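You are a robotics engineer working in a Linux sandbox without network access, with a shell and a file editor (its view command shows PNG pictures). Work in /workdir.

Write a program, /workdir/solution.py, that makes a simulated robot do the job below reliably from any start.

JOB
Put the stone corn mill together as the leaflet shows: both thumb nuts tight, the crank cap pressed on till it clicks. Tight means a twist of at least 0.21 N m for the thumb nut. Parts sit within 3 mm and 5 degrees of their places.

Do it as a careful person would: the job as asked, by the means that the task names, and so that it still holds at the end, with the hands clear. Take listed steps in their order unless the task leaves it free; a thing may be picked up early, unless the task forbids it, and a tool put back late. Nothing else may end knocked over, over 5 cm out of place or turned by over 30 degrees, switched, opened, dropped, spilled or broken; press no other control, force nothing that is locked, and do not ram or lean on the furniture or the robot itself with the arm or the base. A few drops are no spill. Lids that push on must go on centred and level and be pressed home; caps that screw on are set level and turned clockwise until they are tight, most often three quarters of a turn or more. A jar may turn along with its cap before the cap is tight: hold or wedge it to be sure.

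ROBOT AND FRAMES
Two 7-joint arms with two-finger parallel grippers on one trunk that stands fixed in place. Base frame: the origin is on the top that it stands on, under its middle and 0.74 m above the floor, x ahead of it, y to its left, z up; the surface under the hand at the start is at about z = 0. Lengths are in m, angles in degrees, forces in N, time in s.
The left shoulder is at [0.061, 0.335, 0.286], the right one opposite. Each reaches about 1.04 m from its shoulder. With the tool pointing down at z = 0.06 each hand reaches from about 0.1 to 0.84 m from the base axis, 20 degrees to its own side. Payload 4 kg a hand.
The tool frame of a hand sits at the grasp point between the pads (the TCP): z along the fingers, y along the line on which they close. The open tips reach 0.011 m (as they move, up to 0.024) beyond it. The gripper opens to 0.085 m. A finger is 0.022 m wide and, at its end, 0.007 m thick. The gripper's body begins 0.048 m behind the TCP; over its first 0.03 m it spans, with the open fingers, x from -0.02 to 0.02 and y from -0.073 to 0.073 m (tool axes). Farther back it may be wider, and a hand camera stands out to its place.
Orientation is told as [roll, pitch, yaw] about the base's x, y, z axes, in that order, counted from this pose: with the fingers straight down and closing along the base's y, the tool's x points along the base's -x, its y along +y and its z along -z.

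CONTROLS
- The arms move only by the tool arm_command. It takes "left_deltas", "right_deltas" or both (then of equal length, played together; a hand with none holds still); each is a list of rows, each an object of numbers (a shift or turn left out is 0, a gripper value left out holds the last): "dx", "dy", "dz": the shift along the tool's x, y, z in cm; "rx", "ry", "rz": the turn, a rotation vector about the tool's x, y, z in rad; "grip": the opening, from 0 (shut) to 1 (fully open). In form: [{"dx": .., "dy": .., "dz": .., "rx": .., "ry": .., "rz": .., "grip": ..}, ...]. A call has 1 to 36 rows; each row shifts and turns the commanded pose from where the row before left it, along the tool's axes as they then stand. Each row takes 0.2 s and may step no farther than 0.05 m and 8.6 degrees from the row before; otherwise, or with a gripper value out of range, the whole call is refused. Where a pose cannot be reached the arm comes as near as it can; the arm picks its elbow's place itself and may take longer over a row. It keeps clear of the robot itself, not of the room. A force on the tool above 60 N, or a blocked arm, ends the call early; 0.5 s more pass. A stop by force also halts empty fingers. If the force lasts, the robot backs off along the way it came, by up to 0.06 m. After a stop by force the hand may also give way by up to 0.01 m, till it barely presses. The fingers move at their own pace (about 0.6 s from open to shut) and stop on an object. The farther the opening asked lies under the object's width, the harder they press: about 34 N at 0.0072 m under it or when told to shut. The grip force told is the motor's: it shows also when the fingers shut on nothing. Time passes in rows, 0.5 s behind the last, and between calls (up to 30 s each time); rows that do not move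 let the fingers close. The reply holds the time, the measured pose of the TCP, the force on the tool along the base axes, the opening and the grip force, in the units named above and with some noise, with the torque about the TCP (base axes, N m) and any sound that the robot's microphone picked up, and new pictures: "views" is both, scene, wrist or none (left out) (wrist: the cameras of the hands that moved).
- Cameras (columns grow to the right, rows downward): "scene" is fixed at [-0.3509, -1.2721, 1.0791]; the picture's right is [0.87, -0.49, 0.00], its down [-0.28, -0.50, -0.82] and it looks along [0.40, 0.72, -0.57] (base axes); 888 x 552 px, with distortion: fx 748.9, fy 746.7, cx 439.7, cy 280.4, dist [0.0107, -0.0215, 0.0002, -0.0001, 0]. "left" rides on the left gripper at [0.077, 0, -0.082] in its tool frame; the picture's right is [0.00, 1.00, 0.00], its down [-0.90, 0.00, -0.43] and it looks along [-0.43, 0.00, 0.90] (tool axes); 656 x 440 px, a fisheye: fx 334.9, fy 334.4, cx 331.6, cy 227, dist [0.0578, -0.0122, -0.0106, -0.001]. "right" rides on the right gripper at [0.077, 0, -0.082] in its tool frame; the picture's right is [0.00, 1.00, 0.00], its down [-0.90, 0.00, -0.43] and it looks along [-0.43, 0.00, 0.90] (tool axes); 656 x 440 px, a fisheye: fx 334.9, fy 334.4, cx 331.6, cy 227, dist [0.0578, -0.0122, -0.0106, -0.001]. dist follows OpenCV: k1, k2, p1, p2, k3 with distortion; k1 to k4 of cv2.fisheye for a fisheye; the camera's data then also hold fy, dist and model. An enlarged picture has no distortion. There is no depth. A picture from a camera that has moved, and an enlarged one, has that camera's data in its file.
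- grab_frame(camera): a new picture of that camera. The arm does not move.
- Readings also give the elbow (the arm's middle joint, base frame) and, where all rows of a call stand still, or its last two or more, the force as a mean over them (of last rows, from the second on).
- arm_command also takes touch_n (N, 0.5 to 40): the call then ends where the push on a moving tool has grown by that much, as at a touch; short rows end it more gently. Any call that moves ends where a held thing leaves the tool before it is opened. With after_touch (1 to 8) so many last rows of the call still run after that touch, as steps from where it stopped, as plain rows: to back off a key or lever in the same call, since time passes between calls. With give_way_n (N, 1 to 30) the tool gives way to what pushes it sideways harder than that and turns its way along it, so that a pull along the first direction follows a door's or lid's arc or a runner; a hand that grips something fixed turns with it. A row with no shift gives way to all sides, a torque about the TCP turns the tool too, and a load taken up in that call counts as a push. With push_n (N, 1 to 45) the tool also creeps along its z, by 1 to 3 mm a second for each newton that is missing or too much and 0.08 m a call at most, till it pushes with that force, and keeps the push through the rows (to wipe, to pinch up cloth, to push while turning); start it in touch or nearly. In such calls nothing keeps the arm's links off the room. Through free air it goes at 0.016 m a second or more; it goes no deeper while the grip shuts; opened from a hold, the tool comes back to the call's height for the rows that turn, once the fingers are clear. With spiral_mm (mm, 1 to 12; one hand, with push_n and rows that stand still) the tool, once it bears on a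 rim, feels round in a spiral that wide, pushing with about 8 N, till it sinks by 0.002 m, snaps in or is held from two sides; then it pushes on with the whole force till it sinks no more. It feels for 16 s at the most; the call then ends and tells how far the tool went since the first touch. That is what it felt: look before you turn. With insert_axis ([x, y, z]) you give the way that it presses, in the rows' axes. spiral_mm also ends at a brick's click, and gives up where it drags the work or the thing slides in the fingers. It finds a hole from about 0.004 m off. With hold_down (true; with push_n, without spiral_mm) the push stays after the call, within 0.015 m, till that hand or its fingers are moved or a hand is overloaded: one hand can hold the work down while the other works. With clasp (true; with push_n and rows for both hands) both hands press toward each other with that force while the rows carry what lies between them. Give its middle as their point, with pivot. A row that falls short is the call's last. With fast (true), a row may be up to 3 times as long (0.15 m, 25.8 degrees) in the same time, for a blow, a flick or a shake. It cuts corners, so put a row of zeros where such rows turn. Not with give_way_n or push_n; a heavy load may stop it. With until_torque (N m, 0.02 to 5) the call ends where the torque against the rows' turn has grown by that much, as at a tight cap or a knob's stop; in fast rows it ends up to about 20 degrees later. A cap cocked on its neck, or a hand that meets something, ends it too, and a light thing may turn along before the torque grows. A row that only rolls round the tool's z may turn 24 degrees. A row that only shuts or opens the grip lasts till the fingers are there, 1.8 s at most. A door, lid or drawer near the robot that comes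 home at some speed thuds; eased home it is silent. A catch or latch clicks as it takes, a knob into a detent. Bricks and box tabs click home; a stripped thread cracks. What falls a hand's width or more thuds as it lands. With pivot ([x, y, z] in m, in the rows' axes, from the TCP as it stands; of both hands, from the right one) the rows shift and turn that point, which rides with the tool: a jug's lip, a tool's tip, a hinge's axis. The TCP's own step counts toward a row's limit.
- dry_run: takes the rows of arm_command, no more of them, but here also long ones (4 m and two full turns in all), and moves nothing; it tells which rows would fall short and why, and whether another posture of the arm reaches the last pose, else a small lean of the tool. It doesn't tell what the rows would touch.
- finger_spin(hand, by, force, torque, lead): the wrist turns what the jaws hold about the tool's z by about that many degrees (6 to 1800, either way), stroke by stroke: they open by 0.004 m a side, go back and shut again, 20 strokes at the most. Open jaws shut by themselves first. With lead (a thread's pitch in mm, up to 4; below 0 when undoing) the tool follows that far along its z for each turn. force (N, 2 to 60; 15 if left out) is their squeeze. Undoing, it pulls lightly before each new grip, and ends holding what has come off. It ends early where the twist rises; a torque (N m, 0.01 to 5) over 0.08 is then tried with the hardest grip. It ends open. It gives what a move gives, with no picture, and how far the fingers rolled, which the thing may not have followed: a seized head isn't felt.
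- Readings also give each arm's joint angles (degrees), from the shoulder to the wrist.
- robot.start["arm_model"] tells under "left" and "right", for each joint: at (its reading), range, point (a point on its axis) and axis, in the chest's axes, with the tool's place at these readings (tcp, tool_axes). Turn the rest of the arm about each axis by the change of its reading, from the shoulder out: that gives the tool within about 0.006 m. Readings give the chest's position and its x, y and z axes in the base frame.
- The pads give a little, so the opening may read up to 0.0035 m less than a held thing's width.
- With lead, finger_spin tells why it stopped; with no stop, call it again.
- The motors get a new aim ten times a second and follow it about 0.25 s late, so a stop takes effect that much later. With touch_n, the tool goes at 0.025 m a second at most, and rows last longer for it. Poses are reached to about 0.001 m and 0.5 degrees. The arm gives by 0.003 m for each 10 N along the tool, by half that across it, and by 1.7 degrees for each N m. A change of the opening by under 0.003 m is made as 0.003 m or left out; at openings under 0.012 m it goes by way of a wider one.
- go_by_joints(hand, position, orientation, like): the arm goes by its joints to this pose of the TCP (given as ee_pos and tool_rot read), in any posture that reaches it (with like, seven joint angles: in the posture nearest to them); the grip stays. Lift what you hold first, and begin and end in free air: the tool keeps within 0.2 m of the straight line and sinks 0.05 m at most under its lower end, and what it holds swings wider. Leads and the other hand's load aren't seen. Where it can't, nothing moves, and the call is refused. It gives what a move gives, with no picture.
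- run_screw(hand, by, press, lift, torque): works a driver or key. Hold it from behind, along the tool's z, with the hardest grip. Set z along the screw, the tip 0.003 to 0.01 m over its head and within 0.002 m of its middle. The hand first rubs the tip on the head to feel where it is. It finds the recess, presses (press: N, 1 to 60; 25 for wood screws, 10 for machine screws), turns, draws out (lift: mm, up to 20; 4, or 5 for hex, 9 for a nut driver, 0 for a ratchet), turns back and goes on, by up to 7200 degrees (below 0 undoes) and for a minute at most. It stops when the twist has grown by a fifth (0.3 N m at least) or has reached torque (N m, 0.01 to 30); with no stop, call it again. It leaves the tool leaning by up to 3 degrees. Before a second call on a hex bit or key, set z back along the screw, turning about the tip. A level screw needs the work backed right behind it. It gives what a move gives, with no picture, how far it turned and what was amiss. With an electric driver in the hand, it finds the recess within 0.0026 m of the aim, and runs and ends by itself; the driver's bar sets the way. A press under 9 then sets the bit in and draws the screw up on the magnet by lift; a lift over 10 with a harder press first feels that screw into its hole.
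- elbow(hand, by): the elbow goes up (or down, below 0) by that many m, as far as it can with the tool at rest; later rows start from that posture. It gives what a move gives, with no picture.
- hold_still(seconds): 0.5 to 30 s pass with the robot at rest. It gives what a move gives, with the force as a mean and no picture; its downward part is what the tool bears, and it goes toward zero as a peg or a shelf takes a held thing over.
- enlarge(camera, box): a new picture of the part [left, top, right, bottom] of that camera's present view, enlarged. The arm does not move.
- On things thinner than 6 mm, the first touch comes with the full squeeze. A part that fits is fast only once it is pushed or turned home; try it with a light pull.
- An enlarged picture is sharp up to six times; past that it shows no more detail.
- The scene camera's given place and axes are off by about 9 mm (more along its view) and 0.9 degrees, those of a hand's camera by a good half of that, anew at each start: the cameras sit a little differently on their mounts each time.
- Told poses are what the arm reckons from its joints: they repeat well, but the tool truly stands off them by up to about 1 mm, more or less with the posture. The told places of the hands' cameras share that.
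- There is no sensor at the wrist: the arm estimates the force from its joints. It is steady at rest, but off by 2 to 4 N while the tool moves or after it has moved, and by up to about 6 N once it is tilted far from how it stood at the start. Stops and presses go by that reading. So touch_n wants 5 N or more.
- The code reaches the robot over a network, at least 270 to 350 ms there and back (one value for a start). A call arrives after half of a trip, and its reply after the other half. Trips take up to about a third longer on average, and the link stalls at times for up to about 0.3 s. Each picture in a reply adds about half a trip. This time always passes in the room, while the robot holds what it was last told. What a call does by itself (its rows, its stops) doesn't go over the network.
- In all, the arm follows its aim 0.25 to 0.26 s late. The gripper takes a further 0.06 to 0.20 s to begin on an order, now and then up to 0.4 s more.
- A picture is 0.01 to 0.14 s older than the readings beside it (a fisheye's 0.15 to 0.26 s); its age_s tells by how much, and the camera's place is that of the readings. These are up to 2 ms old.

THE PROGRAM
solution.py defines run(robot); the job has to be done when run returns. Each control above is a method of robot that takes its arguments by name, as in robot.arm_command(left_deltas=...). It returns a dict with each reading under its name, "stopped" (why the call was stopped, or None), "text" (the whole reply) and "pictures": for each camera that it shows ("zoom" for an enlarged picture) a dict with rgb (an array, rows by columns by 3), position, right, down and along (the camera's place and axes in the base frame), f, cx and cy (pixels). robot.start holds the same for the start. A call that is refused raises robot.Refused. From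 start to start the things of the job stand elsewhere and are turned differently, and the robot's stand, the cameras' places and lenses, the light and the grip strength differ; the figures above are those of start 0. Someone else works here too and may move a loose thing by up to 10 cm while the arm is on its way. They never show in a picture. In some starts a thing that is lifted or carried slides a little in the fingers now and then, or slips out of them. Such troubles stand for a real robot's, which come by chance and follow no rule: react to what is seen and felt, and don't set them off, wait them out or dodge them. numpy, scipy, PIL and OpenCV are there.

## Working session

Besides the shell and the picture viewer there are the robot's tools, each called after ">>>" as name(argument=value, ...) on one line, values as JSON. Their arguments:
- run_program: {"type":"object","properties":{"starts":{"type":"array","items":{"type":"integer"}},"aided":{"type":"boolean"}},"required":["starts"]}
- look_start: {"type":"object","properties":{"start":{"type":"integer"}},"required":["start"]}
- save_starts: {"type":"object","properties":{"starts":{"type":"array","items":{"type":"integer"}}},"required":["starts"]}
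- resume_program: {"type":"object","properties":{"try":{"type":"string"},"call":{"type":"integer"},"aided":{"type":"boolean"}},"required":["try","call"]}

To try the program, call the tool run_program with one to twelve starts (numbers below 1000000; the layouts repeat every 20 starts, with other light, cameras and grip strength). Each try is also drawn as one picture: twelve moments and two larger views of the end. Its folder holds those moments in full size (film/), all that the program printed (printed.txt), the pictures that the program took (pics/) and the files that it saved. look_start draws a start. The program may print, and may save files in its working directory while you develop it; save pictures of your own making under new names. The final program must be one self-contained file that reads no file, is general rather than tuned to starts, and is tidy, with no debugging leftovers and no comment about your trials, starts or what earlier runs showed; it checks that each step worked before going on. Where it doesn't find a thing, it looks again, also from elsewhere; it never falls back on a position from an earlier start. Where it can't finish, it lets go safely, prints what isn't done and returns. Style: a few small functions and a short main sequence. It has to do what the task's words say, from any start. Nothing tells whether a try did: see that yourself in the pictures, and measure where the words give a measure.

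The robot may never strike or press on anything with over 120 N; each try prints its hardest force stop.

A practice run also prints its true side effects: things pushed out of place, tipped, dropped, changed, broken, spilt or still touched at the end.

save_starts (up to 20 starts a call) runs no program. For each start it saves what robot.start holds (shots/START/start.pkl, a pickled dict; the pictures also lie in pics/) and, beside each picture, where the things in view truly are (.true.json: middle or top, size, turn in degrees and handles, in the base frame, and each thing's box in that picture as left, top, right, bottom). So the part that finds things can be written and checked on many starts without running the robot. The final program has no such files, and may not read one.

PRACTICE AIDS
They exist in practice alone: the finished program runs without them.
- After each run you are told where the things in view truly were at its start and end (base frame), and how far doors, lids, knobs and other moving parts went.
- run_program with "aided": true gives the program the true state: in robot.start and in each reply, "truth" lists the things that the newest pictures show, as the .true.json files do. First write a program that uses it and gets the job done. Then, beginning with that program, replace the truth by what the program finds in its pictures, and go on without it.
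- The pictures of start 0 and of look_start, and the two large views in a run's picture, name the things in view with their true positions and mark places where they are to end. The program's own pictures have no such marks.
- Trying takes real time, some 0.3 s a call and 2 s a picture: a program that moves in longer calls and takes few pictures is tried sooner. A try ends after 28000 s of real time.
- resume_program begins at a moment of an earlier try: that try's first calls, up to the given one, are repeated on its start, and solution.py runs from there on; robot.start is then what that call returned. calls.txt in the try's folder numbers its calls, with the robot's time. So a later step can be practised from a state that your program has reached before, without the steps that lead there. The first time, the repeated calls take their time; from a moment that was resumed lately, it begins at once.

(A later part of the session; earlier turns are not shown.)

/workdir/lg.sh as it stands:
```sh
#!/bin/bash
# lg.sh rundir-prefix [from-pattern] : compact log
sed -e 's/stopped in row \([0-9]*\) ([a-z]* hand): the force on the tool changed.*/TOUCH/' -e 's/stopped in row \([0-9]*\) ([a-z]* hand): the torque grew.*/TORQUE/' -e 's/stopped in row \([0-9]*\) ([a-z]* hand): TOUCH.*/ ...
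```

>>> run_program(starts=[40,41,43,53], aided=true)

```text
start 40: the program ran to its end; ended at 1027 s after 383 calls; force stops 0; side effects: none; picture: runs/014_start40/film.png
truly, at the start (base frame, m): masa pan middle [0.52, 0.31, 0.027], turned -158.0 degrees; mill spindle middle [0.482, 0.125, 0.097], turned -90.0 degrees; lower millstone middle [0.277, 0.275, 0.029], turned -90.0 degrees; upper millstone middle [0.277, 0.14, 0.03], turned -90.0 degrees; feed worm middle [0.503, -0.019, 0.041], turned 131.0 degrees; spacer sleeve middle [0.376, -0.242, 0.03], turned -102.0 degrees; spacer sleeve middle [0.223, -0.338, 0.03], turned 103.0 degrees; mill hopper middle [0.462, -0.302, 0.035], turned -90.0 degrees; mill crank middle [0.332, -0.297, 0.034], turned -90.0 degrees; thumb nut middle [0.281, -0.338, 0.021], turned 169.0 degrees; thumb nut middle [0.311, -0.396, 0.021], turned 57.0 degrees; crank cap middle [0.25, -0.087, 0.02], turned -166.0 degrees; mill foot middle [0.372, -0.04, 0.078], turned -90.0 degrees; red salsa jar middle [0.252, -0.535, 0.036], turned -100.0 degrees; white parts board middle [0.372, -0.04, 0.024], turned -90.0 degrees; mill leaflet middle [0.663, -0.078, 0.133], turned -88.0 degrees
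truly, at the end (base frame, m): masa pan middle [0.372, -0.04, 0.045], turned 126.0 degrees; mill spindle middle [0.371, -0.04, 0.115], turned -88.0 degrees; lower millstone middle [0.372, -0.039, 0.083], turned -96.0 degrees; upper millstone middle [0.373, -0.04, 0.104], turned -60.0 degrees; feed worm middle [0.371, -0.04, 0.129], turned 129.0 degrees; spacer sleeve middle [0.373, -0.136, 0.104], turned -74.0 degrees; spacer sleeve middle [0.372, 0.056, 0.104], turned -78.0 degrees; mill hopper middle [0.372, -0.04, 0.145], turned -90.0 degrees; mill crank middle [0.327, -0.041, 0.192], turned -178.0 degrees; thumb nut middle [0.372, -0.136, 0.136], turned -149.0 degrees; thumb nut middle [0.372, 0.056, 0.136], turned 67.0 degrees; crank cap middle [0.369, -0.039, 0.197], turned -136.0 degrees; red salsa jar middle [0.252, -0.535, 0.036], turned -100.0 degrees; green salsa jar middle [0.272, -0.625, 0.036], turned -98.0 degrees; masa flour box middle [0.292, -0.73, 0.038], turned -7.0 degrees
the lower stone is not in the fingers
the crank does not show on its seat
the cap does not show on its seat

start 41: the program ran to its end; ended at 699 s after 259 calls; force stops 0; side effects: none; picture: runs/014_start41/film.png
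truly, at the start (base frame, m): masa pan middle [0.42, 0.276, 0.027], turned -126.0 degrees; mill spindle middle [0.432, 0.075, 0.097], turned -90.0 degrees; lower millstone middle [0.227, 0.225, 0.029], turned -90.0 degrees; upper millstone middle [0.227, 0.09, 0.03], turned -90.0 degrees; feed worm middle [0.475, -0.173, 0.041], turned 57.0 degrees; spacer sleeve middle [0.323, -0.343, 0.03], turned -155.0 degrees; spacer sleeve middle [0.173, -0.242, 0.03], turned -36.0 degrees; mill hopper middle [0.412, -0.352, 0.035], turned -90.0 degrees; mill crank middle [0.282, -0.347, 0.034], turned -90.0 degrees; thumb nut middle [0.214, -0.254, 0.021], turned -92.0 degrees; thumb nut middle [0.324, -0.409, 0.021], turned -74.0 degrees; crank cap middle [0.208, 0.007, 0.02], turned -153.0 degrees; mill leaflet middle [0.613, -0.081, 0.133], turned -90.0 degrees; mill foot middle [0.322, -0.09, 0.078], turned -90.0 degrees; white parts board middle [0.322, -0.09, 0.024], turned -90.0 degrees; red salsa jar middle [0.202, -0.585, 0.036], turned -100.0 degrees
truly, at the end (base frame, m): masa pan middle [0.322, -0.091, 0.045], turned -170.0 degrees; mill spindle middle [0.322, -0.09, 0.115], turned -88.0 degrees; lower millstone middle [0.322, -0.09, 0.083], turned -25.0 degrees; upper millstone middle [0.321, -0.09, 0.104], turned -120.0 degrees; feed worm middle [0.322, -0.089, 0.129], turned 87.0 degrees; spacer sleeve middle [0.321, -0.186, 0.104], turned -127.0 degrees; spacer sleeve middle [0.322, 0.006, 0.104], turned -51.0 degrees; mill hopper middle [0.322, -0.09, 0.145], turned 90.0 degrees; mill crank middle [0.282, -0.346, 0.034], turned -90.0 degrees; thumb nut middle [0.322, 0.006, 0.136], turned -147.0 degrees; thumb nut middle [0.33, -0.395, 0.021], turned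 -90.0 degrees; crank cap middle [0.208, 0.007, 0.02], turned -153.0 degrees; red salsa jar middle [0.202, -0.585, 0.036], turned -100.0 degrees; green salsa jar middle [0.222, -0.675, 0.036], turned -98.0 degrees; mill foot middle [0.322, -0.09, 0.078], turned -90.0 degrees; white parts board middle [0.322, -0.09, 0.024], turned -90.0 degrees
the right arm did not arrive (stopped in row 6 (right hand): the held thing left the tool; the commanded pose is now the measured one)
not done: the right arm did not arrive (stopped in row 6 (right hand): the held thing left the tool; the commanded pose is now the measured one)

start 43: the program ran to its end; ended at 724 s after 273 calls; force stops 0; side effects: none; picture: runs/014_start43/film.png
truly, at the start (base frame, m): masa pan middle [0.389, 0.376, 0.027], turned -82.0 degrees; mill spindle middle [0.432, 0.175, 0.097], turned -90.0 degrees; lower millstone middle [0.196, 0.322, 0.029], turned -62.0 degrees; upper millstone middle [0.227, 0.19, 0.03], turned -90.0 degrees; feed worm middle [0.324, 0.187, 0.041], turned 70.0 degrees; spacer sleeve middle [0.182, 0.049, 0.03], turned -7.0 degrees; spacer sleeve middle [0.191, -0.102, 0.03], turned 103.0 degrees; mill hopper middle [0.412, -0.252, 0.035], turned -90.0 degrees; mill crank middle [0.238, -0.259, 0.034], turned -170.0 degrees; thumb nut middle [0.292, -0.355, 0.021], turned -92.0 degrees; thumb nut middle [0.215, -0.357, 0.021], turned 82.0 degrees; crank cap middle [0.207, -0.002, 0.02], turned -109.0 degrees; mill leaflet middle [0.612, -0.078, 0.133], turned -87.0 degrees; mill foot middle [0.322, 0.01, 0.078], turned -90.0 degrees; white parts board middle [0.322, 0.01, 0.024], turned -90.0 degrees
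truly, at the end (base frame, m): masa pan middle [0.322, 0.01, 0.045], turned -147.0 degrees; mill spindle middle [0.322, 0.01, 0.115], turned -90.0 degrees; lower millstone middle [0.323, 0.01, 0.083], turned 143.0 degrees; upper millstone middle [0.322, 0.009, 0.104], turned -60.0 degrees; feed worm middle [0.322, 0.01, 0.129], turned 55.0 degrees; spacer sleeve middle [0.322, 0.107, 0.104], turned -22.0 degrees; spacer sleeve middle [0.322, -0.086, 0.104], turned 118.0 degrees; mill hopper middle [0.322, 0.01, 0.145], turned -90.0 degrees; mill crank middle [0.238, -0.259, 0.034], turned -170.0 degrees; thumb nut middle [0.365, -0.35, 0.021], turned -101.0 degrees; thumb nut middle [0.322, 0.106, 0.136], turned -164.0 degrees; crank cap middle [0.207, -0.002, 0.02], turned -109.0 degrees; red salsa jar middle [0.202, -0.485, 0.036], turned -100.0 degrees; green salsa jar middle [0.222, -0.575, 0.036], turned -98.0 degrees; masa flour box middle [0.242, -0.68, 0.038], turned -7.0 degrees; mill leaflet middle [0.612, -0.078, 0.133], turned -87.0 degrees
the right arm did not arrive (stopped in row 4 (right hand): the held thing left the tool; the commanded pose is now the measured one)
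not done: the right arm did not arrive (stopped in row 4 (right hand): the held thing left the tool; the commanded pose is now the measured one)

start 53: the program ran to its end; ended at 216 s after 91 calls; force stops 1, the hardest at 60 N; side effects: none; picture: runs/014_start53/film.png
truly, at the start (base frame, m): masa pan middle [0.459, 0.404, 0.027], turned -88.0 degrees; mill spindle middle [0.432, 0.225, 0.097], turned -90.0 degrees; lower millstone middle [0.281, 0.424, 0.029], turned -74.0 degrees; upper millstone middle [0.259, 0.265, 0.03], turned -178.0 degrees; feed worm middle [0.454, 0.134, 0.041], turned -87.0 degrees; spacer sleeve middle [0.329, -0.257, 0.03], turned -90.0 degrees; spacer sleeve middle [0.202, -0.046, 0.03], turned 169.0 degrees; mill hopper middle [0.412, -0.202, 0.035], turned -90.0 degrees; mill crank middle [0.185, -0.291, 0.034], turned 28.0 degrees; thumb nut middle [0.262, -0.124, 0.021], turned 106.0 degrees; thumb nut middle [0.21, -0.142, 0.021], turned 173.0 degrees; crank cap middle [0.198, 0.013, 0.02], turned -38.0 degrees; mill foot middle [0.322, 0.06, 0.078], turned -90.0 degrees; white parts board middle [0.322, 0.06, 0.024], turned -90.0 degrees; mill leaflet middle [0.599, 0.06, 0.133], turned -90.0 degrees
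truly, at the end (base frame, m): masa pan middle [0.323, 0.06, 0.045], turned -161.0 degrees; mill spindle middle [0.322, 0.06, 0.115], turned -88.0 degrees; lower millstone middle [0.281, 0.424, 0.029], turned -74.0 degrees; upper millstone middle [0.259, 0.265, 0.03], turned -178.0 degrees; feed worm middle [0.454, 0.134, 0.041], turned -87.0 degrees; spacer sleeve middle [0.329, -0.257, 0.03], turned -90.0 degrees; spacer sleeve middle [0.202, -0.046, 0.03], turned 169.0 degrees; mill hopper middle [0.412, -0.202, 0.035], turned -90.0 degrees; mill crank middle [0.185, -0.291, 0.034], turned 28.0 degrees; thumb nut middle [0.262, -0.124, 0.021], turned 106.0 degrees; thumb nut middle [0.21, -0.142, 0.021], turned 173.0 degrees; crank cap middle [0.198, 0.013, 0.02], turned -38.0 degrees; green salsa jar middle [0.222, -0.525, 0.036], turned -98.0 degrees; red salsa jar middle [0.202, -0.435, 0.036], turned -100.0 degrees; masa flour box middle [0.242, -0.63, 0.038], turned -7.0 degrees; carton leaflet middle [0.481, -0.8, 0.133], turned -90.0 degrees
the left arm did not arrive (stopped in row 22 (left hand): the arm was blocked (forearm on something outside); the commanded pose is now the measured one)
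not done: the left arm did not arrive (stopped in row 3 (left hand): the arm was blocked; the commanded pose is now the measured one)
```

```bash
cd /workdir; for s in 40 41 43 53; do echo == $s; ./lg.sh 014_start$s | grep -B7 -A1 PRINT | cut -c1-200 | head -42; done
```

```text
== 40
== state 83 after call 83
#84 t203 l {'grip': 37.5} p[372.0,-39.1,234.0] d[-0.4,0.6,-0.4] F[1,-1,-1] w38.0  
#85 t208 l  p[284.4,280.3,105.0] d[-1.0,0.0,-0.9] F[-1,0,2] w38.0  
    (o086) [true-seen [0.3,-0.4,-0.0] tilt 0 yaw -90]    locate 0.89 [-1.29,-0.59] 0.02
#87 t210 l  p[283.7,280.0,105.3] d[-0.4,0.3,0.3] F[0,0,2] w38.0  
#88 t213 l {'touch_n': 10} p[283.8,279.8,61.8] d[-0.3,0.1,0.4] F[0,0,2] w38.0  
#89 t215 l {'grip': 0.0} p[283.8,279.8,61.8] d[-0.2,0.1,0.3] F[0,0,2] w0.0  
PRINT the lower stone is not in the fingers
#90 t216 l  p[283.6,279.7,92.0] d[-0.2,-0.1,0.2] F[0,0,0] w0.0  
--
#358 t974 r  p[372.5,-38.5,228.0] d[0.3,0.2,-0.5] F[-1,-2,0] w22.8  
#359 t978 r {'touch_n': 7} p[372.6,-38.0,199.2] d[0.3,0.6,5.4] F[-2,0,0] w22.8 TOUCH
    above -0.29
#360 t979 r  p[372.1,-39.7,199.3] d[-0.5,0.4,0.1] F[-1,2,-1] w22.8  
#361 t981 r {'grip': 36.0} p[372.2,-40.2,199.3] d[-0.3,-0.2,0.1] F[-1,0,0] w36.0  
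#362 t982 r  p[372.6,-41.1,255.0] d[0.4,-0.9,0.7] F[0,0,-1] w36.0  
    (o363) [true-seen [-4.4,-0.2,-7.1] tilt 5 yaw -178]    seated 0.41 [0.02,-0.1,3.15] [0.17,0.01,-0.14]
PRINT the crank does not show on its seat
    ===== cap 11.0
--
    above 1.06
#377 t1017 l {'push_n': 16} p[371.5,-39.7,216.2] d[1.0,-0.5,-1.4] F[-1,1,16] w22.0  {'heard': 'snap'}
    TEXT ['heard: snap']
#378 t1018 l  p[372.8,-39.9,216.6] d[0.2,-0.4,0.4] F[-1,1,17] w22.0  
#379 t1020 l {'grip': 34.0} p[372.6,-39.6,216.6] d[-0.0,0.0,0.3] F[0,-1,0] w34.0  
#380 t1021 l  p[371.3,-39.0,247.2] d[-1.3,0.6,-9.4] F[0,-2,-1] w34.0  
    (o381) [true-seen [-3.1,0.3,-3.1] tilt 1 yaw -136]    seated 0.16 [-0.06,0.01,3.1] [-0.04,-0.08,-0.0]
PRINT the cap does not show on its seat
#382 t1027 l  p[400.2,300.3,340.2] d[0.2,-0.0,0.2] F[2,-2,0] w34.0  
== 41
#252 t688 r  p[323.3,-408.2,103.5] d[-0.7,-0.2,-0.3] F[0,-2,-1] w38.9  
    (o253) [true-seen [0.3,-0.6,0.5] tilt 0 yaw -74]    locate 0.72 [-0.26,-0.45] 0.01
#254 t690 r  p[323.5,-408.2,103.7] d[-0.2,0.2,0.2] F[1,-2,-1] w38.9  
#255 t693 r {'touch_n': 10} p[324.2,-408.2,41.5] d[0.5,0.2,-0.3] F[1,-2,0] w38.9  
#256 t695 r {'grip': 0.0} p[324.4,-408.3,41.9] d[0.5,0.1,0.2] F[1,-2,0] w27.8  
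#257 t696 r  p[323.7,-408.2,61.4] d[-0.4,0.1,-0.4] F[0,-1,-1] w27.8  
#258 t698 r  p[323.2,-408.1,204.8] d[1.3,-222.4,0.9] F[0,-2,-1] w0.0 stopped in row 6 (right hand): the held thing left the tool; the commanded pose is now the measured o
PRINT the right arm did not arrive (stopped in row 6 (right hand): the held thing left the tool; the commanded pose is now the measured one)
PRINT not done: the right arm did not arrive (stopped in row 6 (right hand): the held thing left the tool; the commanded pose is now the measured one)
END masa pan [0.322,-0.091,0.045] yaw -170.0 tilt 0
== 43
#266 t712 r {'grip': 39.0} p[367.2,-352.9,92.7] d[0.1,0.0,-0.1] F[0,0,0] w38.9  
#267 t715 r  p[363.3,-349.5,104.0] d[0.5,0.2,0.2] F[1,2,0] w38.9  
    (o268) [true-seen [0.4,-0.4,0.5] tilt 0 yaw -103]    locate 0.73 [1.04,-0.68] -0.0
#269 t717 r  p[363.9,-350.3,103.9] d[0.3,0.3,-0.1] F[0,1,0] w38.9  
#270 t720 r {'touch_n': 10} p[363.0,-350.7,41.5] d[-0.6,-0.1,-0.3] F[0,1,2] w38.9  
#271 t722 r {'grip': 0.0} p[363.0,-350.6,41.8] d[-0.4,0.0,0.1] F[0,1,1] w28.0  
#272 t724 r  p[363.2,-350.1,62.3] d[-0.1,0.5,0.6] F[-1,0,-1] w0.0 stopped in row 4 (right hand): the held thing left the tool; the commanded pose is now the measured one 
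PRINT the right arm did not arrive (stopped in row 4 (right hand): the held thing left the tool; the commanded pose is now the measured one)
PRINT not done: the right arm did not arrive (stopped in row 4 (right hand): the held thing left the tool; the commanded pose is now the measured one)
END masa pan [0.322,0.01,0.045] yaw -147.0 tilt 0
== 53
#81 t198 l {'grip': 24.0} p[322.4,59.6,170.1] d[0.0,0.0,0.0] F[1,0,1] w23.9  
#82 t200 l  p[322.4,60.0,236.2] d[0.0,0.4,0.1] F[-1,0,1] w23.9  
    (o083) [true-seen [0.3,0.1,0.6] tilt 0 yaw -88]    seated 0.73 [-0.03,-0.05,-0.08] [-0.04,-0.12,-0.61]
    ===== lower stone 2.0
== state 83 after call 83
#84 t202 l {'grip': 37.5} p[322.5,60.0,236.0] d[0.1,0.3,-0.1] F[-1,0,1] w38.0  
#85 t208 l  p[283.4,427.7,238.5] d[-0.8,-4.5,132.6] F[1,-1,1] w38.0 stopped in row 22 (left hand): the arm was blocked (forearm on something outside); the commanded pose 
PRINT the left arm did not arrive (stopped in row 22 (left hand): the arm was blocked (forearm on something outside); the commanded pose is now the measured one)
#86 t209 l  p[281.4,423.9,249.4] d[-2.0,-3.8,-19.1] F[1,1,0] w38.0 stopped in row 2 (left hand): the force on the tool passed its limit at 60 N (the readings are from aft
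#87 t210 r  p[401.0,-450.1,370.7] d[0.4,0.1,-0.0] F[-2,-1,-1] w85.1  {'the left forearm leant on something,up to 16 N': '','stops so far': '2,the hardest at 60 N'}
#88 t212 r  p[399.9,-450.1,339.7] d[-0.1,-0.0,-0.3] F[0,-2,-1] w85.1  {'the left forearm leant on something,up to 16 N': '','stops so far': '2,the hardest at 60 N'}
#89 t214 l {'grip': 85.0} p[281.9,424.1,248.7] d[0.5,0.2,-0.7] F[0,0,0] w85.1  {'the left forearm leant on something,up to 17 N': '','stops so far': '2,the hardest at 60 
#90 t216 l  p[281.5,423.0,281.8] d[-30.4,323.1,-10.2] F[1,2,0] w85.1 stopped in row 3 (left hand): the arm was blocked; the commanded pose is now the measured one {'the l
PRINT not done: the left arm did not arrive (stopped in row 3 (left hand): the arm was blocked; the commanded pose is now the measured one)
END masa pan [0.323,0.06,0.045] yaw -161.0 tilt 0
```

View /workdir/runs/014_start53/film.png

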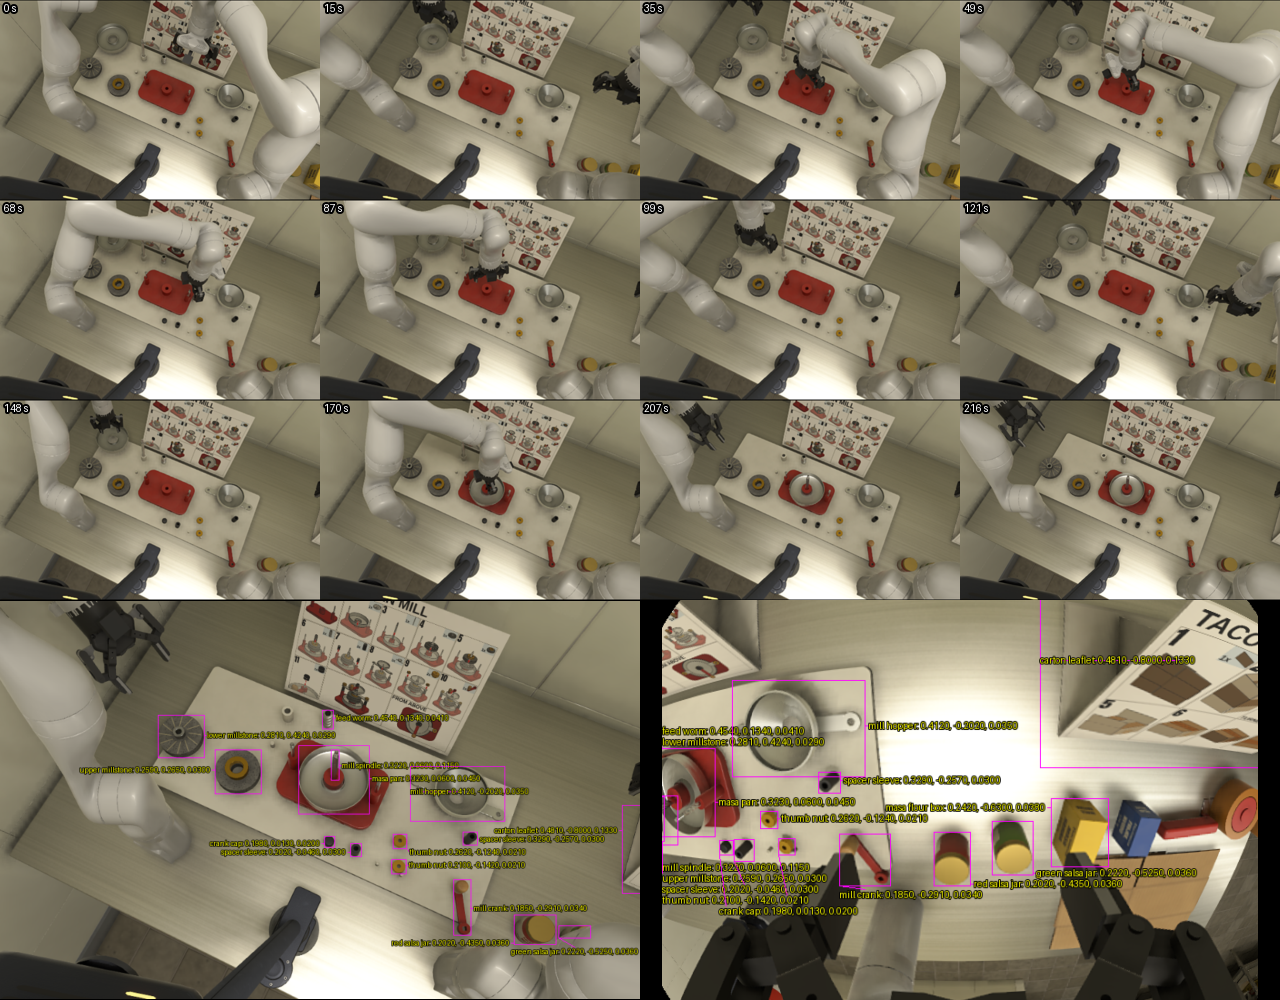

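```bash
cd /workdir && ls && wc -l src/*.py && cat src/a_geom.py src/b_shapes.py
```

```text
__pycache__
base.py
build.sh
cal0.py
cal1.py
cam0_left.npy
cam0_right.npy
cam1_left_cam.npy
cam1_left_tcp.npy
cam1_right_cam.npy
cam1_right_tcp.npy
dev.py
dims.py
dims2.py
dims3.py
ex1.py
ex2.py
ex3.py
ex4.py
hough.py
hough2.py
k0.py
lg.sh
m1.py
m2.py
m3.py
m4.py
mt0.pkl
pics
runs
sheet.py
shots
solution.py
src
start0
sv.py
t1.py
t2.py
t3.py
t4.py
t5.py
v
v0.py
  153 src/a_geom.py
   82 src/b_shapes.py
  118 src/c_vision.py
   56 src/c_xsurvey.py
  131 src/d_hand.py
  105 src/e_plan.py
  300 src/f_job.py
   80 src/y_debug.py
 1025 total
"""Assemble the stone corn mill in the leaflet's order, guided by the hand cameras.

Poses are 4x4 matrices in the base frame (m, degrees); shapes are written in mm.
"""
from dataclasses import dataclass, field

import cv2
import numpy as np
from numpy.linalg import inv, norm
from scipy.spatial.transform import Rotation


class Trouble(Exception):
    """A step did not work out."""


# ------------------------------------------------------------------ geometry

def frame(at=(0, 0, 0), turn=(0, 0, 0)):
    """Pose from a place and a rotation vector in degrees."""
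    pose = np.eye(4)
    pose[:3, :3] = cv2.Rodrigues(np.radians(np.array(turn, float)))[0]
    pose[:3, 3] = at
    return pose


def upright(at, yaw=0.0):
    return frame(at, (0, 0, yaw))


def tool(at, facing, tilt=0.0):
    """Fingers down, camera on the side `facing`, wrist leaning that way by `tilt`."""
    return upright(at, facing) @ frame(turn=(0, tilt, 0)) @ np.diag([1.0, -1, -1, 1])


def apply(pose, points):
    return np.asarray(points) @ pose[:3, :3].T + pose[:3, 3]


def raised(pose, by):
    return frame((0, 0, by)) @ pose


def turn_of(pose):
    return Rotation.from_matrix(pose[:3, :3]).as_rotvec(degrees=True)


def bearing(vector):
    return np.degrees(np.arctan2(vector[1], vector[0]))


def heading(pose):
    return bearing(pose[:3, 0])


def lean(pose):
    """Angle between a part's axis and the vertical."""
    return np.degrees(np.arccos(np.clip(pose[2, 2], -1, 1)))


def wrap(angle, period=360):
    return (angle + period / 2) % period - period / 2


def inside(polygon, u, v):
    hit = np.zeros(u.shape, bool)
    for (a, b), (c, d) in zip(polygon, np.roll(polygon, 1, 0)):
        if b != d:
            hit ^= ((b > v) != (d > v)) & (u < a + (c - a) * (v - b) / (d - b))
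    return hit


def segment(start, end):
    """Points along a straight edge, and its direction at each."""
    start, end = np.array(start), np.array(end)
    length = norm(end - start)
    points = np.linspace(start, end, int(6 + min(length, 0.06) * 400))[1:-1]
    return points, np.tile((end - start) / length, (len(points), 1))


class Lathe:
    """A solid of revolution, given by its (radius, height) profile."""

    def __init__(self, *profile, at=(0, 0)):
        self.profile, self.at = np.array(profile) / 1000, np.array([*at, 0]) / 1000

    def holds(self, points):
        return inside(self.profile, norm((points - self.at)[..., :2], axis=-1), points[..., 2])

    def discs(self):
        return self.at + self.profile[:, 1:] * (0, 0, 1), self.profile[:, 0]

    def skin(self):
        a = np.radians(np.arange(0, 360, 30))
        return np.vstack([self.at + np.stack([r * np.cos(a), r * np.sin(a), z + 0 * a], 1) for r, z in self.profile])

    def edges(self, eye):
        towards = eye - self.at
        for (r, z), (next_r, next_z) in zip(self.profile, np.roll(self.profile, -1, 0)):
            if r > 0:
                a = np.linspace(0, 2 * np.pi, int(20 + r * 1500), endpoint=False)
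                yield (self.at + np.stack([r * np.cos(a), r * np.sin(a), z + 0 * a], 1),
                       np.stack([-np.sin(a), np.cos(a), 0 * a], 1))
            if r == next_r and next_z > z and 0 < r < norm(towards[:2]):
                half = np.degrees(np.arccos(r / norm(towards[:2])))
                for side in (half, -half):
                    rim = upright(self.at, bearing(towards) + side)
                    yield segment(*apply(rim, [(r, 0, z), (r, 0, next_z)]))


class Block:
    """An upright box between two corners."""

    def __init__(self, low, high):
        self.low, self.high = np.array(low) / 1000, np.array(high) / 1000

    def holds(self, points):
        return ((points > self.low) & (points < self.high)).all(-1)

    def grid(self, spacing):
        counts = np.ceil((self.high - self.low) / spacing).astype(int) + 1
        return np.stack(np.meshgrid(*map(np.linspace, self.low, self.high, counts)), -1).reshape(-1, 3)

    def discs(self):
        points = self.grid(0.012)
        return points, np.full(len(points), 0.001)

    def skin(self):
        points = self.grid((0.014, 0.014, 0.04))
        return points[((points == self.low) | (points == self.high)).any(1)]

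    def edges(self, eye):
        (x0, y0, z0), (x1, y1, z1) = self.low, self.high
        corners = [(x0, y0), (x1, y0), (x1, y1), (x0, y1)]
        for a, b in zip(corners, corners[1:] + corners[:1]):
            yield segment((*a, z1), (*b, z1))
            if z1 - z0 > 0.01:
                yield segment((*a, z0), (*a, z1))


def hidden(shape, points, eye):
    """Which of the points the shape hides from the eye."""
    rays = (eye - points) / norm(eye - points, axis=1, keepdims=True)
    samples = points[:, None] + rays[:, None] * np.geomspace(0.0006, 0.1, 50)[:, None]
    return np.any([solid.holds(samples).any(1) for solid in shape], 0)


def outline(shape, eye):
    """The shape's edge points that the eye sees, and their directions."""
    points, along = map(np.vstack, zip(*[edge for solid in shape for edge in solid.edges(eye)]))
    seen = ~hidden(shape, points, eye)
    return points[seen], along[seen]


# ------------------------------------------------------------------ the mill

BOARD = 0.012  # height of the parts board
STUD = 96  # from the mill's axis to each stud
PITCH = 0.00125  # of the studs' thread
HOLDER = (110, 165)  # the board's socket for the spindle, from the foot
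DARK, BRASS, RED = 2, 3, 4  # a survey's channels, after the two for edges

PLATE = [Block((-75, -115, 17), (75, 115, 18))]
FOOT = [Lathe((6.2, 18), (22, 18), (22, 53.4), (21.4, 54), (8.2, 54), (6.2, 52))] + [
    Lathe((0, 18), (11, 18), (11, 74), (4, 74), (4, 130.4), (3, 132), (0, 132), at=(0, y)) for y in (STUD, -STUD)]
FIXTURES = [Lathe((0, 0), (r, 0), (r, top), at=at) for at, r, top in (
    [(HOLDER, 11, 35), ((30, 165), 8, 20), ((-130, -160), 6, 16), ((-130, -210), 6, 16)]  # on the board
    + [((-120, -495), 35, 62), ((-100, -585), 35, 62), ((0, 0), 75, 16), ((0, 60), 80, 16), ((0, -60), 80, 16)]
    + [((240 + 0.5 * z, y), 50, z) for z in (50, 120, 190, 255) for y in range(-330, 331, 60)])]  # the leaflet
ROBOT = np.array([(0.06, 0.33, 0.055, 0.4), (0.06, -0.33, 0.055, 0.4), (0, 0, 0.07, 0.4)])
GAPE = 0.006  # room on each side of a part when the fingers come or go
PAN = [Lathe((23.5, 0), (73, 0), (76, 29.5), (74.5, 29.5), (71.5, 2), (25.5, 2), (25.5, 13.5), (23.5, 13.5))]
SPINDLE = [Lathe((0, 0), (6, 0), (6, 144), (0, 144)), Block((-4, -4, 144), (4, 4, 159)),
           Lathe((0, 159), (3, 159), (3, 167.8), (1.8, 169), (0, 169))]
HEAD = [Lathe((0, 132), (6, 132), (6, 144), (0, 144))] + SPINDLE[1:]
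LOWER = [Lathe((6.5, 0), (50, 0), (50, 19.4), (12.8, 20), (12.6, 34), (7.5, 34), (6.5, 33))]
UPPER = [Lathe((14.5, 0), (50, 0), (50, 20.3), (26, 21.2), (26, 34.4), (25.4, 35), (15.5, 35), (14.5, 34))]
WORM = [Lathe((6.55, 0), (9.4, 0), (9, 58), (7.55, 58), (6.55, 57))]
SLEEVE = [Lathe((4.5, 0), (10, 0), (10, 35.8), (5.5, 36), (4.5, 35))]
HOPPER = [Lathe((13, 0), (16, 0), (16, 7), (58, 33.7), (58, 46), (55, 46), (55, 35), (13, 8))] + [
    solid for s in (1, -1) for solid in (
        Lathe((5, 0), (13.6, 0), (13.6, 5.6), (5.6, 5.6), (5, 4.4), at=(s * STUD, 0)),
        Block((min(s * 16, s * 86), -11, 0), (max(s * 16, s * 86), 11, 4)))]
NUT = [Lathe((4.35, 0), (9.5, 0), (9.5, 4), (13.5, 5), (13.5, 16), (13, 17), (4.35, 17))]
CRANK = [Lathe((0, 0), (12, 0), (12, 11.6), (0, 12)), Block((-4.3, -4.3, 11), (4.3, 4.3, 12)),
         Block((9, -8, 0), (90, 8, 8)), Lathe((0, 8), (12.6, 12), (12.6, 41), (0, 44), at=(81, 0))]
CAP = [Lathe((0, 0), (11, 0), (11, 14.2), (0, 16))]


@dataclass
class Grip:
    """Where a part may be gripped (mm, in its own frame)."""
    at: tuple  # how far down the fingertips reach
    width: float
    tilts: tuple = (0, 10, 20, 30, 40)
    facings: tuple = tuple(range(0, 360, 15))

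    def pose(self, facing, tilt):
        sine = np.sin(np.radians(tilt))
        at = np.array(self.at) / 1000 + (0, 0, 0.011 * (1 - abs(sine)) * abs(sine))
        return tool(at, facing, tilt) @ frame((-0.011 * sine, 0, -tip(self.width / 1000)))


@dataclass(eq=False)
class Part:
    name: str
    shape: list
    tint: tuple  # its colour, and where that shows
    seat: tuple  # where its base belongs (mm, in the foot's frame)
    entry: float  # how far above the seat it first meets what it goes on to (mm)
    grip: Grip
    spare: Grip = None  # for moving it to where the proper grip is possible
    yaws: tuple = ()  # its headings on the seat; none if it is round
    pose: np.ndarray = None
    home: bool = False


def parts():
    """The parts in the leaflet's order."""
    return [
        Part('pan', PAN, (), (0, 0, 18), 36, Grip((0, 0, 4), 52, (0, 10))),
        Part('spindle', SPINDLE, (), (0, 0, 18), 36, Grip((0, 0, 114), 12, (0,)), yaws=(0, 90, 180, 270)),
        Part('lower stone', LOWER, (), (0, 0, 54), 133, Grip((0, 0, 23.5), 25.5, (30, 35))),
        Part('upper stone', UPPER, (BRASS, Lathe((20, 35))), (0, 0, 74.5), 112.5, Grip((0, 0, 23.5), 52, (30, 35))),
        Part('worm', WORM, (DARK, Lathe((2, 58))), (0, 0, 88), 99, Grip((0, 0, 37), 23, (0,)), Grip((0, 0, 30), 23)),
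        *[Part('sleeve', SLEEVE, (DARK, Lathe((6, 30))), (0, y, 74), 58, Grip((0, 0, 16), 20)) for y in (STUD, -STUD)],
        Part('hopper', HOPPER, (), (0, 0, 110), 77, Grip((0, 56.5, 36.5), 4, (0,), (0, 180)), yaws=(90, 270)),
        *[Part('thumb nut', NUT, (BRASS, Lathe((11, 12))), (0, y, 115.5), 16.5, Grip((0, 0, 6), 27, (0,)), Grip((0, 0, 4), 27))
          for y in (STUD, -STUD)],
        Part('crank', CRANK, (RED, Lathe((8, 12))), (0, 0, 162), 25, Grip((0, 0, 1.5), 24, (0,), (0, 180)),
             Grip((81, 0, 16), 26), (180,)),
        Part('cap', CAP, (DARK, Lathe((6, 12))), (0, 0, 177), 10, Grip((0, 0, 3), 22, (0,)), Grip((0, 0, 3), 22))]


SEARCH_ORDER = ('upper stone', 'pan', 'hopper', 'lower stone', 'crank', 'thumb nut', 'sleeve', 'worm', 'cap')
```

```bash
cd /workdir && cat src/c_vision.py src/c_xsurvey.py
```

```text
# ------------------------------------------------------------------ vision

MOUNT = frame((0.077, 0, -0.082), (0, -25.5, 0)) @ upright((0, 0, 0), 90)  # camera in the tool's frame


def sample(image, pixels):
    u, v = np.moveaxis(pixels.astype('f4'), -1, 0)
    return cv2.remap(image, u, v, cv2.INTER_LINEAR)


class View:
    """A picture from a hand's camera, with the tool's pose when it was taken."""

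    def __init__(self, picture, tool_pose, mount=MOUNT, fingers=()):
        self.lens, self.tool, self.mount, self.fingers = picture, tool_pose, mount, fingers
        self.rgb = picture['rgb'].astype('f4')

    def pixels(self, points):
        """Where points, given in the camera's frame, lie in the picture."""
        lens, (x, y, z) = self.lens, np.moveaxis(points, -1, 0)
        scale = 1 / np.maximum(z, 1e-6)
        if lens.get('model') == 'fisheye':
            r = np.hypot(x, y) + 1e-12
            angle = np.arctan2(r, z)
            scale = angle * np.polyval([*lens['dist'][::-1], 1], angle ** 2) / r
        return np.stack([lens['f'] * x * scale + lens['cx'],
                         lens.get('fy', lens['f']) * y * scale + lens['cy']], -1)

    def clear(self):
        """1 where the picture is not taken up by the fingers."""
        mask = np.ones(self.rgb.shape[:2], 'u1')
        for solid in self.fingers:
            cv2.fillConvexPoly(mask, cv2.convexHull(self.pixels(apply(inv(self.mount), solid.skin())).astype('i4')), 0)
        return cv2.erode(mask, np.ones((13, 13)), borderValue=0).astype('f4')

    def trace(self, shape, pose):
        """The visible edge points of a shape at that pose in the camera's frame, their pixels and normals."""
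        points, along = outline(shape, inv(pose)[:3, 3])
        pixels = self.pixels(apply(pose, points))
        tangents = self.pixels(apply(pose, points + 1e-4 * along)) - pixels
        normals = tangents[:, ::-1] * (-1, 1) / (norm(tangents, axis=1, keepdims=True) + 1e-12)
        seen = ((pixels > 3) & (pixels < np.array(self.rgb.shape[1::-1]) - 4)).all(1)
        if self.fingers:
            seen &= ~hidden(self.fingers, apply(MOUNT @ pose, points), MOUNT[:3, 3])
        return points[seen], pixels[seen], normals[seen]

    def snap(self, pixels, normals, reach):
        """How far along each normal the best edge lies, and how clear it is (0 to 1)."""
        image = cv2.GaussianBlur(self.rgb, (0, 0), max(0.8, reach / 10))
        steps = np.linspace(-reach, reach, 25)
        lines = pixels[:, None] + steps[:, None] * normals[:, None]
        profile = sum(sample(image, lines + k * normals[:, None, ::-1] * (1, -1)) for k in (-2, 0, 2)) / 3
        slope = norm(profile[:, 2:] - profile[:, :-2], axis=2) * 6 / min(reach, 10)
        before, here, after = slope[:, :-2], slope[:, 1:-1], slope[:, 2:]
        peaks = here * (here >= before) * (here >= after)
        best = np.arange(len(pixels)), np.argmax(peaks * np.exp(-3 * (steps[2:-2] / reach) ** 2), 1)
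        between = 0.5 * (before - after)[best] / np.minimum((before - 2 * here + after)[best], -1e-6)
        return steps[2 + best[1]] + np.clip(between, -1, 1) * reach / 12, peaks[best] ** 2 / (peaks[best] ** 2 + 9)

    def best_shift(self, pixels, normals, reach):
        """The shift of an outline, up to `reach` pixels, that lays it best on the picture's edges."""
        step = max(1.0, reach / 20)
        field_ = edge_field(self.rgb, step)
        shifts = np.mgrid[-20:21, -20:21].reshape(2, -1).T * reach / 20
        found = sample(field_, pixels + shifts[:, None])
        return shifts[np.argmax((found * doubled(normals)).sum((1, 2)))]


def doubled(directions):
    """Directions at twice their angle, so that opposite ones agree."""
    x, y = np.moveaxis(directions, -1, 0)
    return np.stack([x * x - y * y, 2 * x * y], -1)


def edge_field(rgb, blur):
    """The doubled direction across the edge at each pixel; clear edges have length 1."""
    image = cv2.GaussianBlur(rgb, (0, 0), max(0.8, blur / 2))
    slope = np.stack(np.gradient(image, axis=(1, 0)), -1) * max(1, blur / 2)
    return cv2.GaussianBlur(doubled(slope).sum(2) / ((slope ** 2).sum((2, 3))[..., None] + 16), (0, 0), blur / 1.5)


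def fit(shape, views, place, slack, reach):
    """Lay the shape's edges on those in the views.

    place(values, view) is the shape's pose in that view's camera, `slack` tells how far from
    zero each value may lie, and `reach` (m) how far off the outline may be at first.
    Returns the values and the share of the outline that was found.
    """
    slack, values = np.array(slack, float), np.zeros(len(slack))
    for round_, window in enumerate((0, 14, 10, 7, 5, 4, 3, 3)):
        rows, misses, weights = [], [], []
        for view in views:
            pose = place(values, view)
            points, pixels, normals = view.trace(shape, pose)
            if len(points) < 10:
                continue
            per_m = view.lens['f'] / norm(apply(pose, points), axis=1).mean()
            if round_ == 0:
                miss, weight = normals @ view.best_shift(pixels, normals, reach * per_m), np.ones(len(points))
            else:
                miss, weight = view.snap(pixels, normals, np.clip(window * per_m / 8000, 3, window))
            nudged = [view.pixels(apply(place(values + d, view), points)) for d in np.diag(slack / 100)]
            rows.append(((np.array(nudged) - pixels) * normals).sum(2).T * 100)
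            misses.append(miss)
            weights.append(weight)
        if not rows:
            return values, 0.0
        rows, misses, weights = map(np.concatenate, (rows, misses, weights))
        step, left = np.zeros(len(slack)), misses
        for _ in range(5):
            trust = weights / (1 + (left / (window / 3 or 1e3)) ** 2) ** 2 / 20
            step = np.linalg.solve(rows.T * trust @ rows + np.eye(len(slack)),
                                   rows.T * trust @ misses - values / slack)
            left = misses - rows @ step
        values += step * slack
    return values, float(np.mean(weights * (abs(left) < 1.3)))



def colours(rgb):
    """How dark, brassy and red each pixel is (0 to 1), given its colour relative to the board's."""
    red, green, blue = np.moveaxis(np.log(rgb + 0.03), -1, 0)
    return np.clip(np.dstack([-1.6 * np.maximum(red, green) - 0.5,
                              3 * (green - blue) - 0.6 - 3 * np.maximum(red - green - 0.4, 0),
                              4 * (red - green) - 1]), 0, 1)


class Survey:
    """Several views, laid over each other on level planes above the board."""
    STEP = 0.002
    GRID = np.moveaxis(np.mgrid[0.05:0.68:STEP, -0.68:0.68:STEP, BOARD:BOARD:1j], 0, -1)[:, :, 0]

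    def __init__(self, views):
        self.views, self.layers = views, {}

    def layer(self, height):
        """The edge directions and colours that the views agree on at that height (mm)."""
        if height not in self.layers:
            total, weight = 0, 0.1
            for view in self.views:
                seen = apply(inv(view.tool @ view.mount), self.GRID + (0, 0, height / 1000))
                pixels = view.pixels(seen)
                image = sample(view.rgb / np.median(view.rgb[100:250], (0, 1)), pixels)
                trust = (sample(view.clear(), pixels) * (seen[..., 2] / norm(seen, axis=2)).clip(0) ** 2)[..., None]
                total, weight = total + trust * np.dstack([edge_field(image * 90, 1), colours(image)]), weight + trust
            self.layers[height] = (total / weight).astype('f4')
        return self.layers[height]

    def match(self, points, wanted):
        """For each place on the board, how well the layers show what is wanted at those points around it."""
        total, heights = 0, np.round(points[:, 2] * 500).astype(int) * 2
        cells = np.round(points[:, :2] / self.STEP).astype(int)
        reach = abs(cells).max()
        for height in set(heights):
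            kernel = np.zeros((2 * reach + 1, 2 * reach + 1, 5), 'f4')
            np.add.at(kernel, tuple((cells[heights == height] + reach).T), wanted[heights == height])
            total = total + sum(cv2.filter2D(self.layer(height)[..., k], -1, kernel[..., k], borderType=0)
                                for k in range(5) if kernel[..., k].any())
        return total / len(points)

    def find(self, shape, tint, yaws, free=True):
        """The pose on the free part of the board that looks most like the shape, or None."""
        points, along = outline(shape, np.array([0, 0, 1.0]))
        level, scores = abs(along[:, 2]) < 0.5, []
        for turn in (upright((0, 0, 0), yaw) for yaw in yaws):
            across = doubled(apply(turn, along[level])[:, :2] * (1, -1))
            scores.append(self.match(apply(turn, points[level]), np.pad(across, ((0, 0), (0, 3)))) * free)
            if tint:
                patch = apply(turn, tint[1].skin())
                scores[-1] *= 0.3 + 0.7 * self.match(patch, np.tile(np.eye(5)[tint[0]], (len(patch), 1)))
        best, *cell = np.unravel_index(np.argmax(scores), np.shape(scores))
        note('found', np.max(scores), (np.max(scores, 0) * (norm(self.GRID - self.GRID[tuple(cell)], axis=2) > 0.02)).max(), self.GRID[tuple(cell)] * 1000, yaws[best])
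        return upright(self.GRID[tuple(cell)], yaws[best]) if np.max(scores) > 0.2 else None
```

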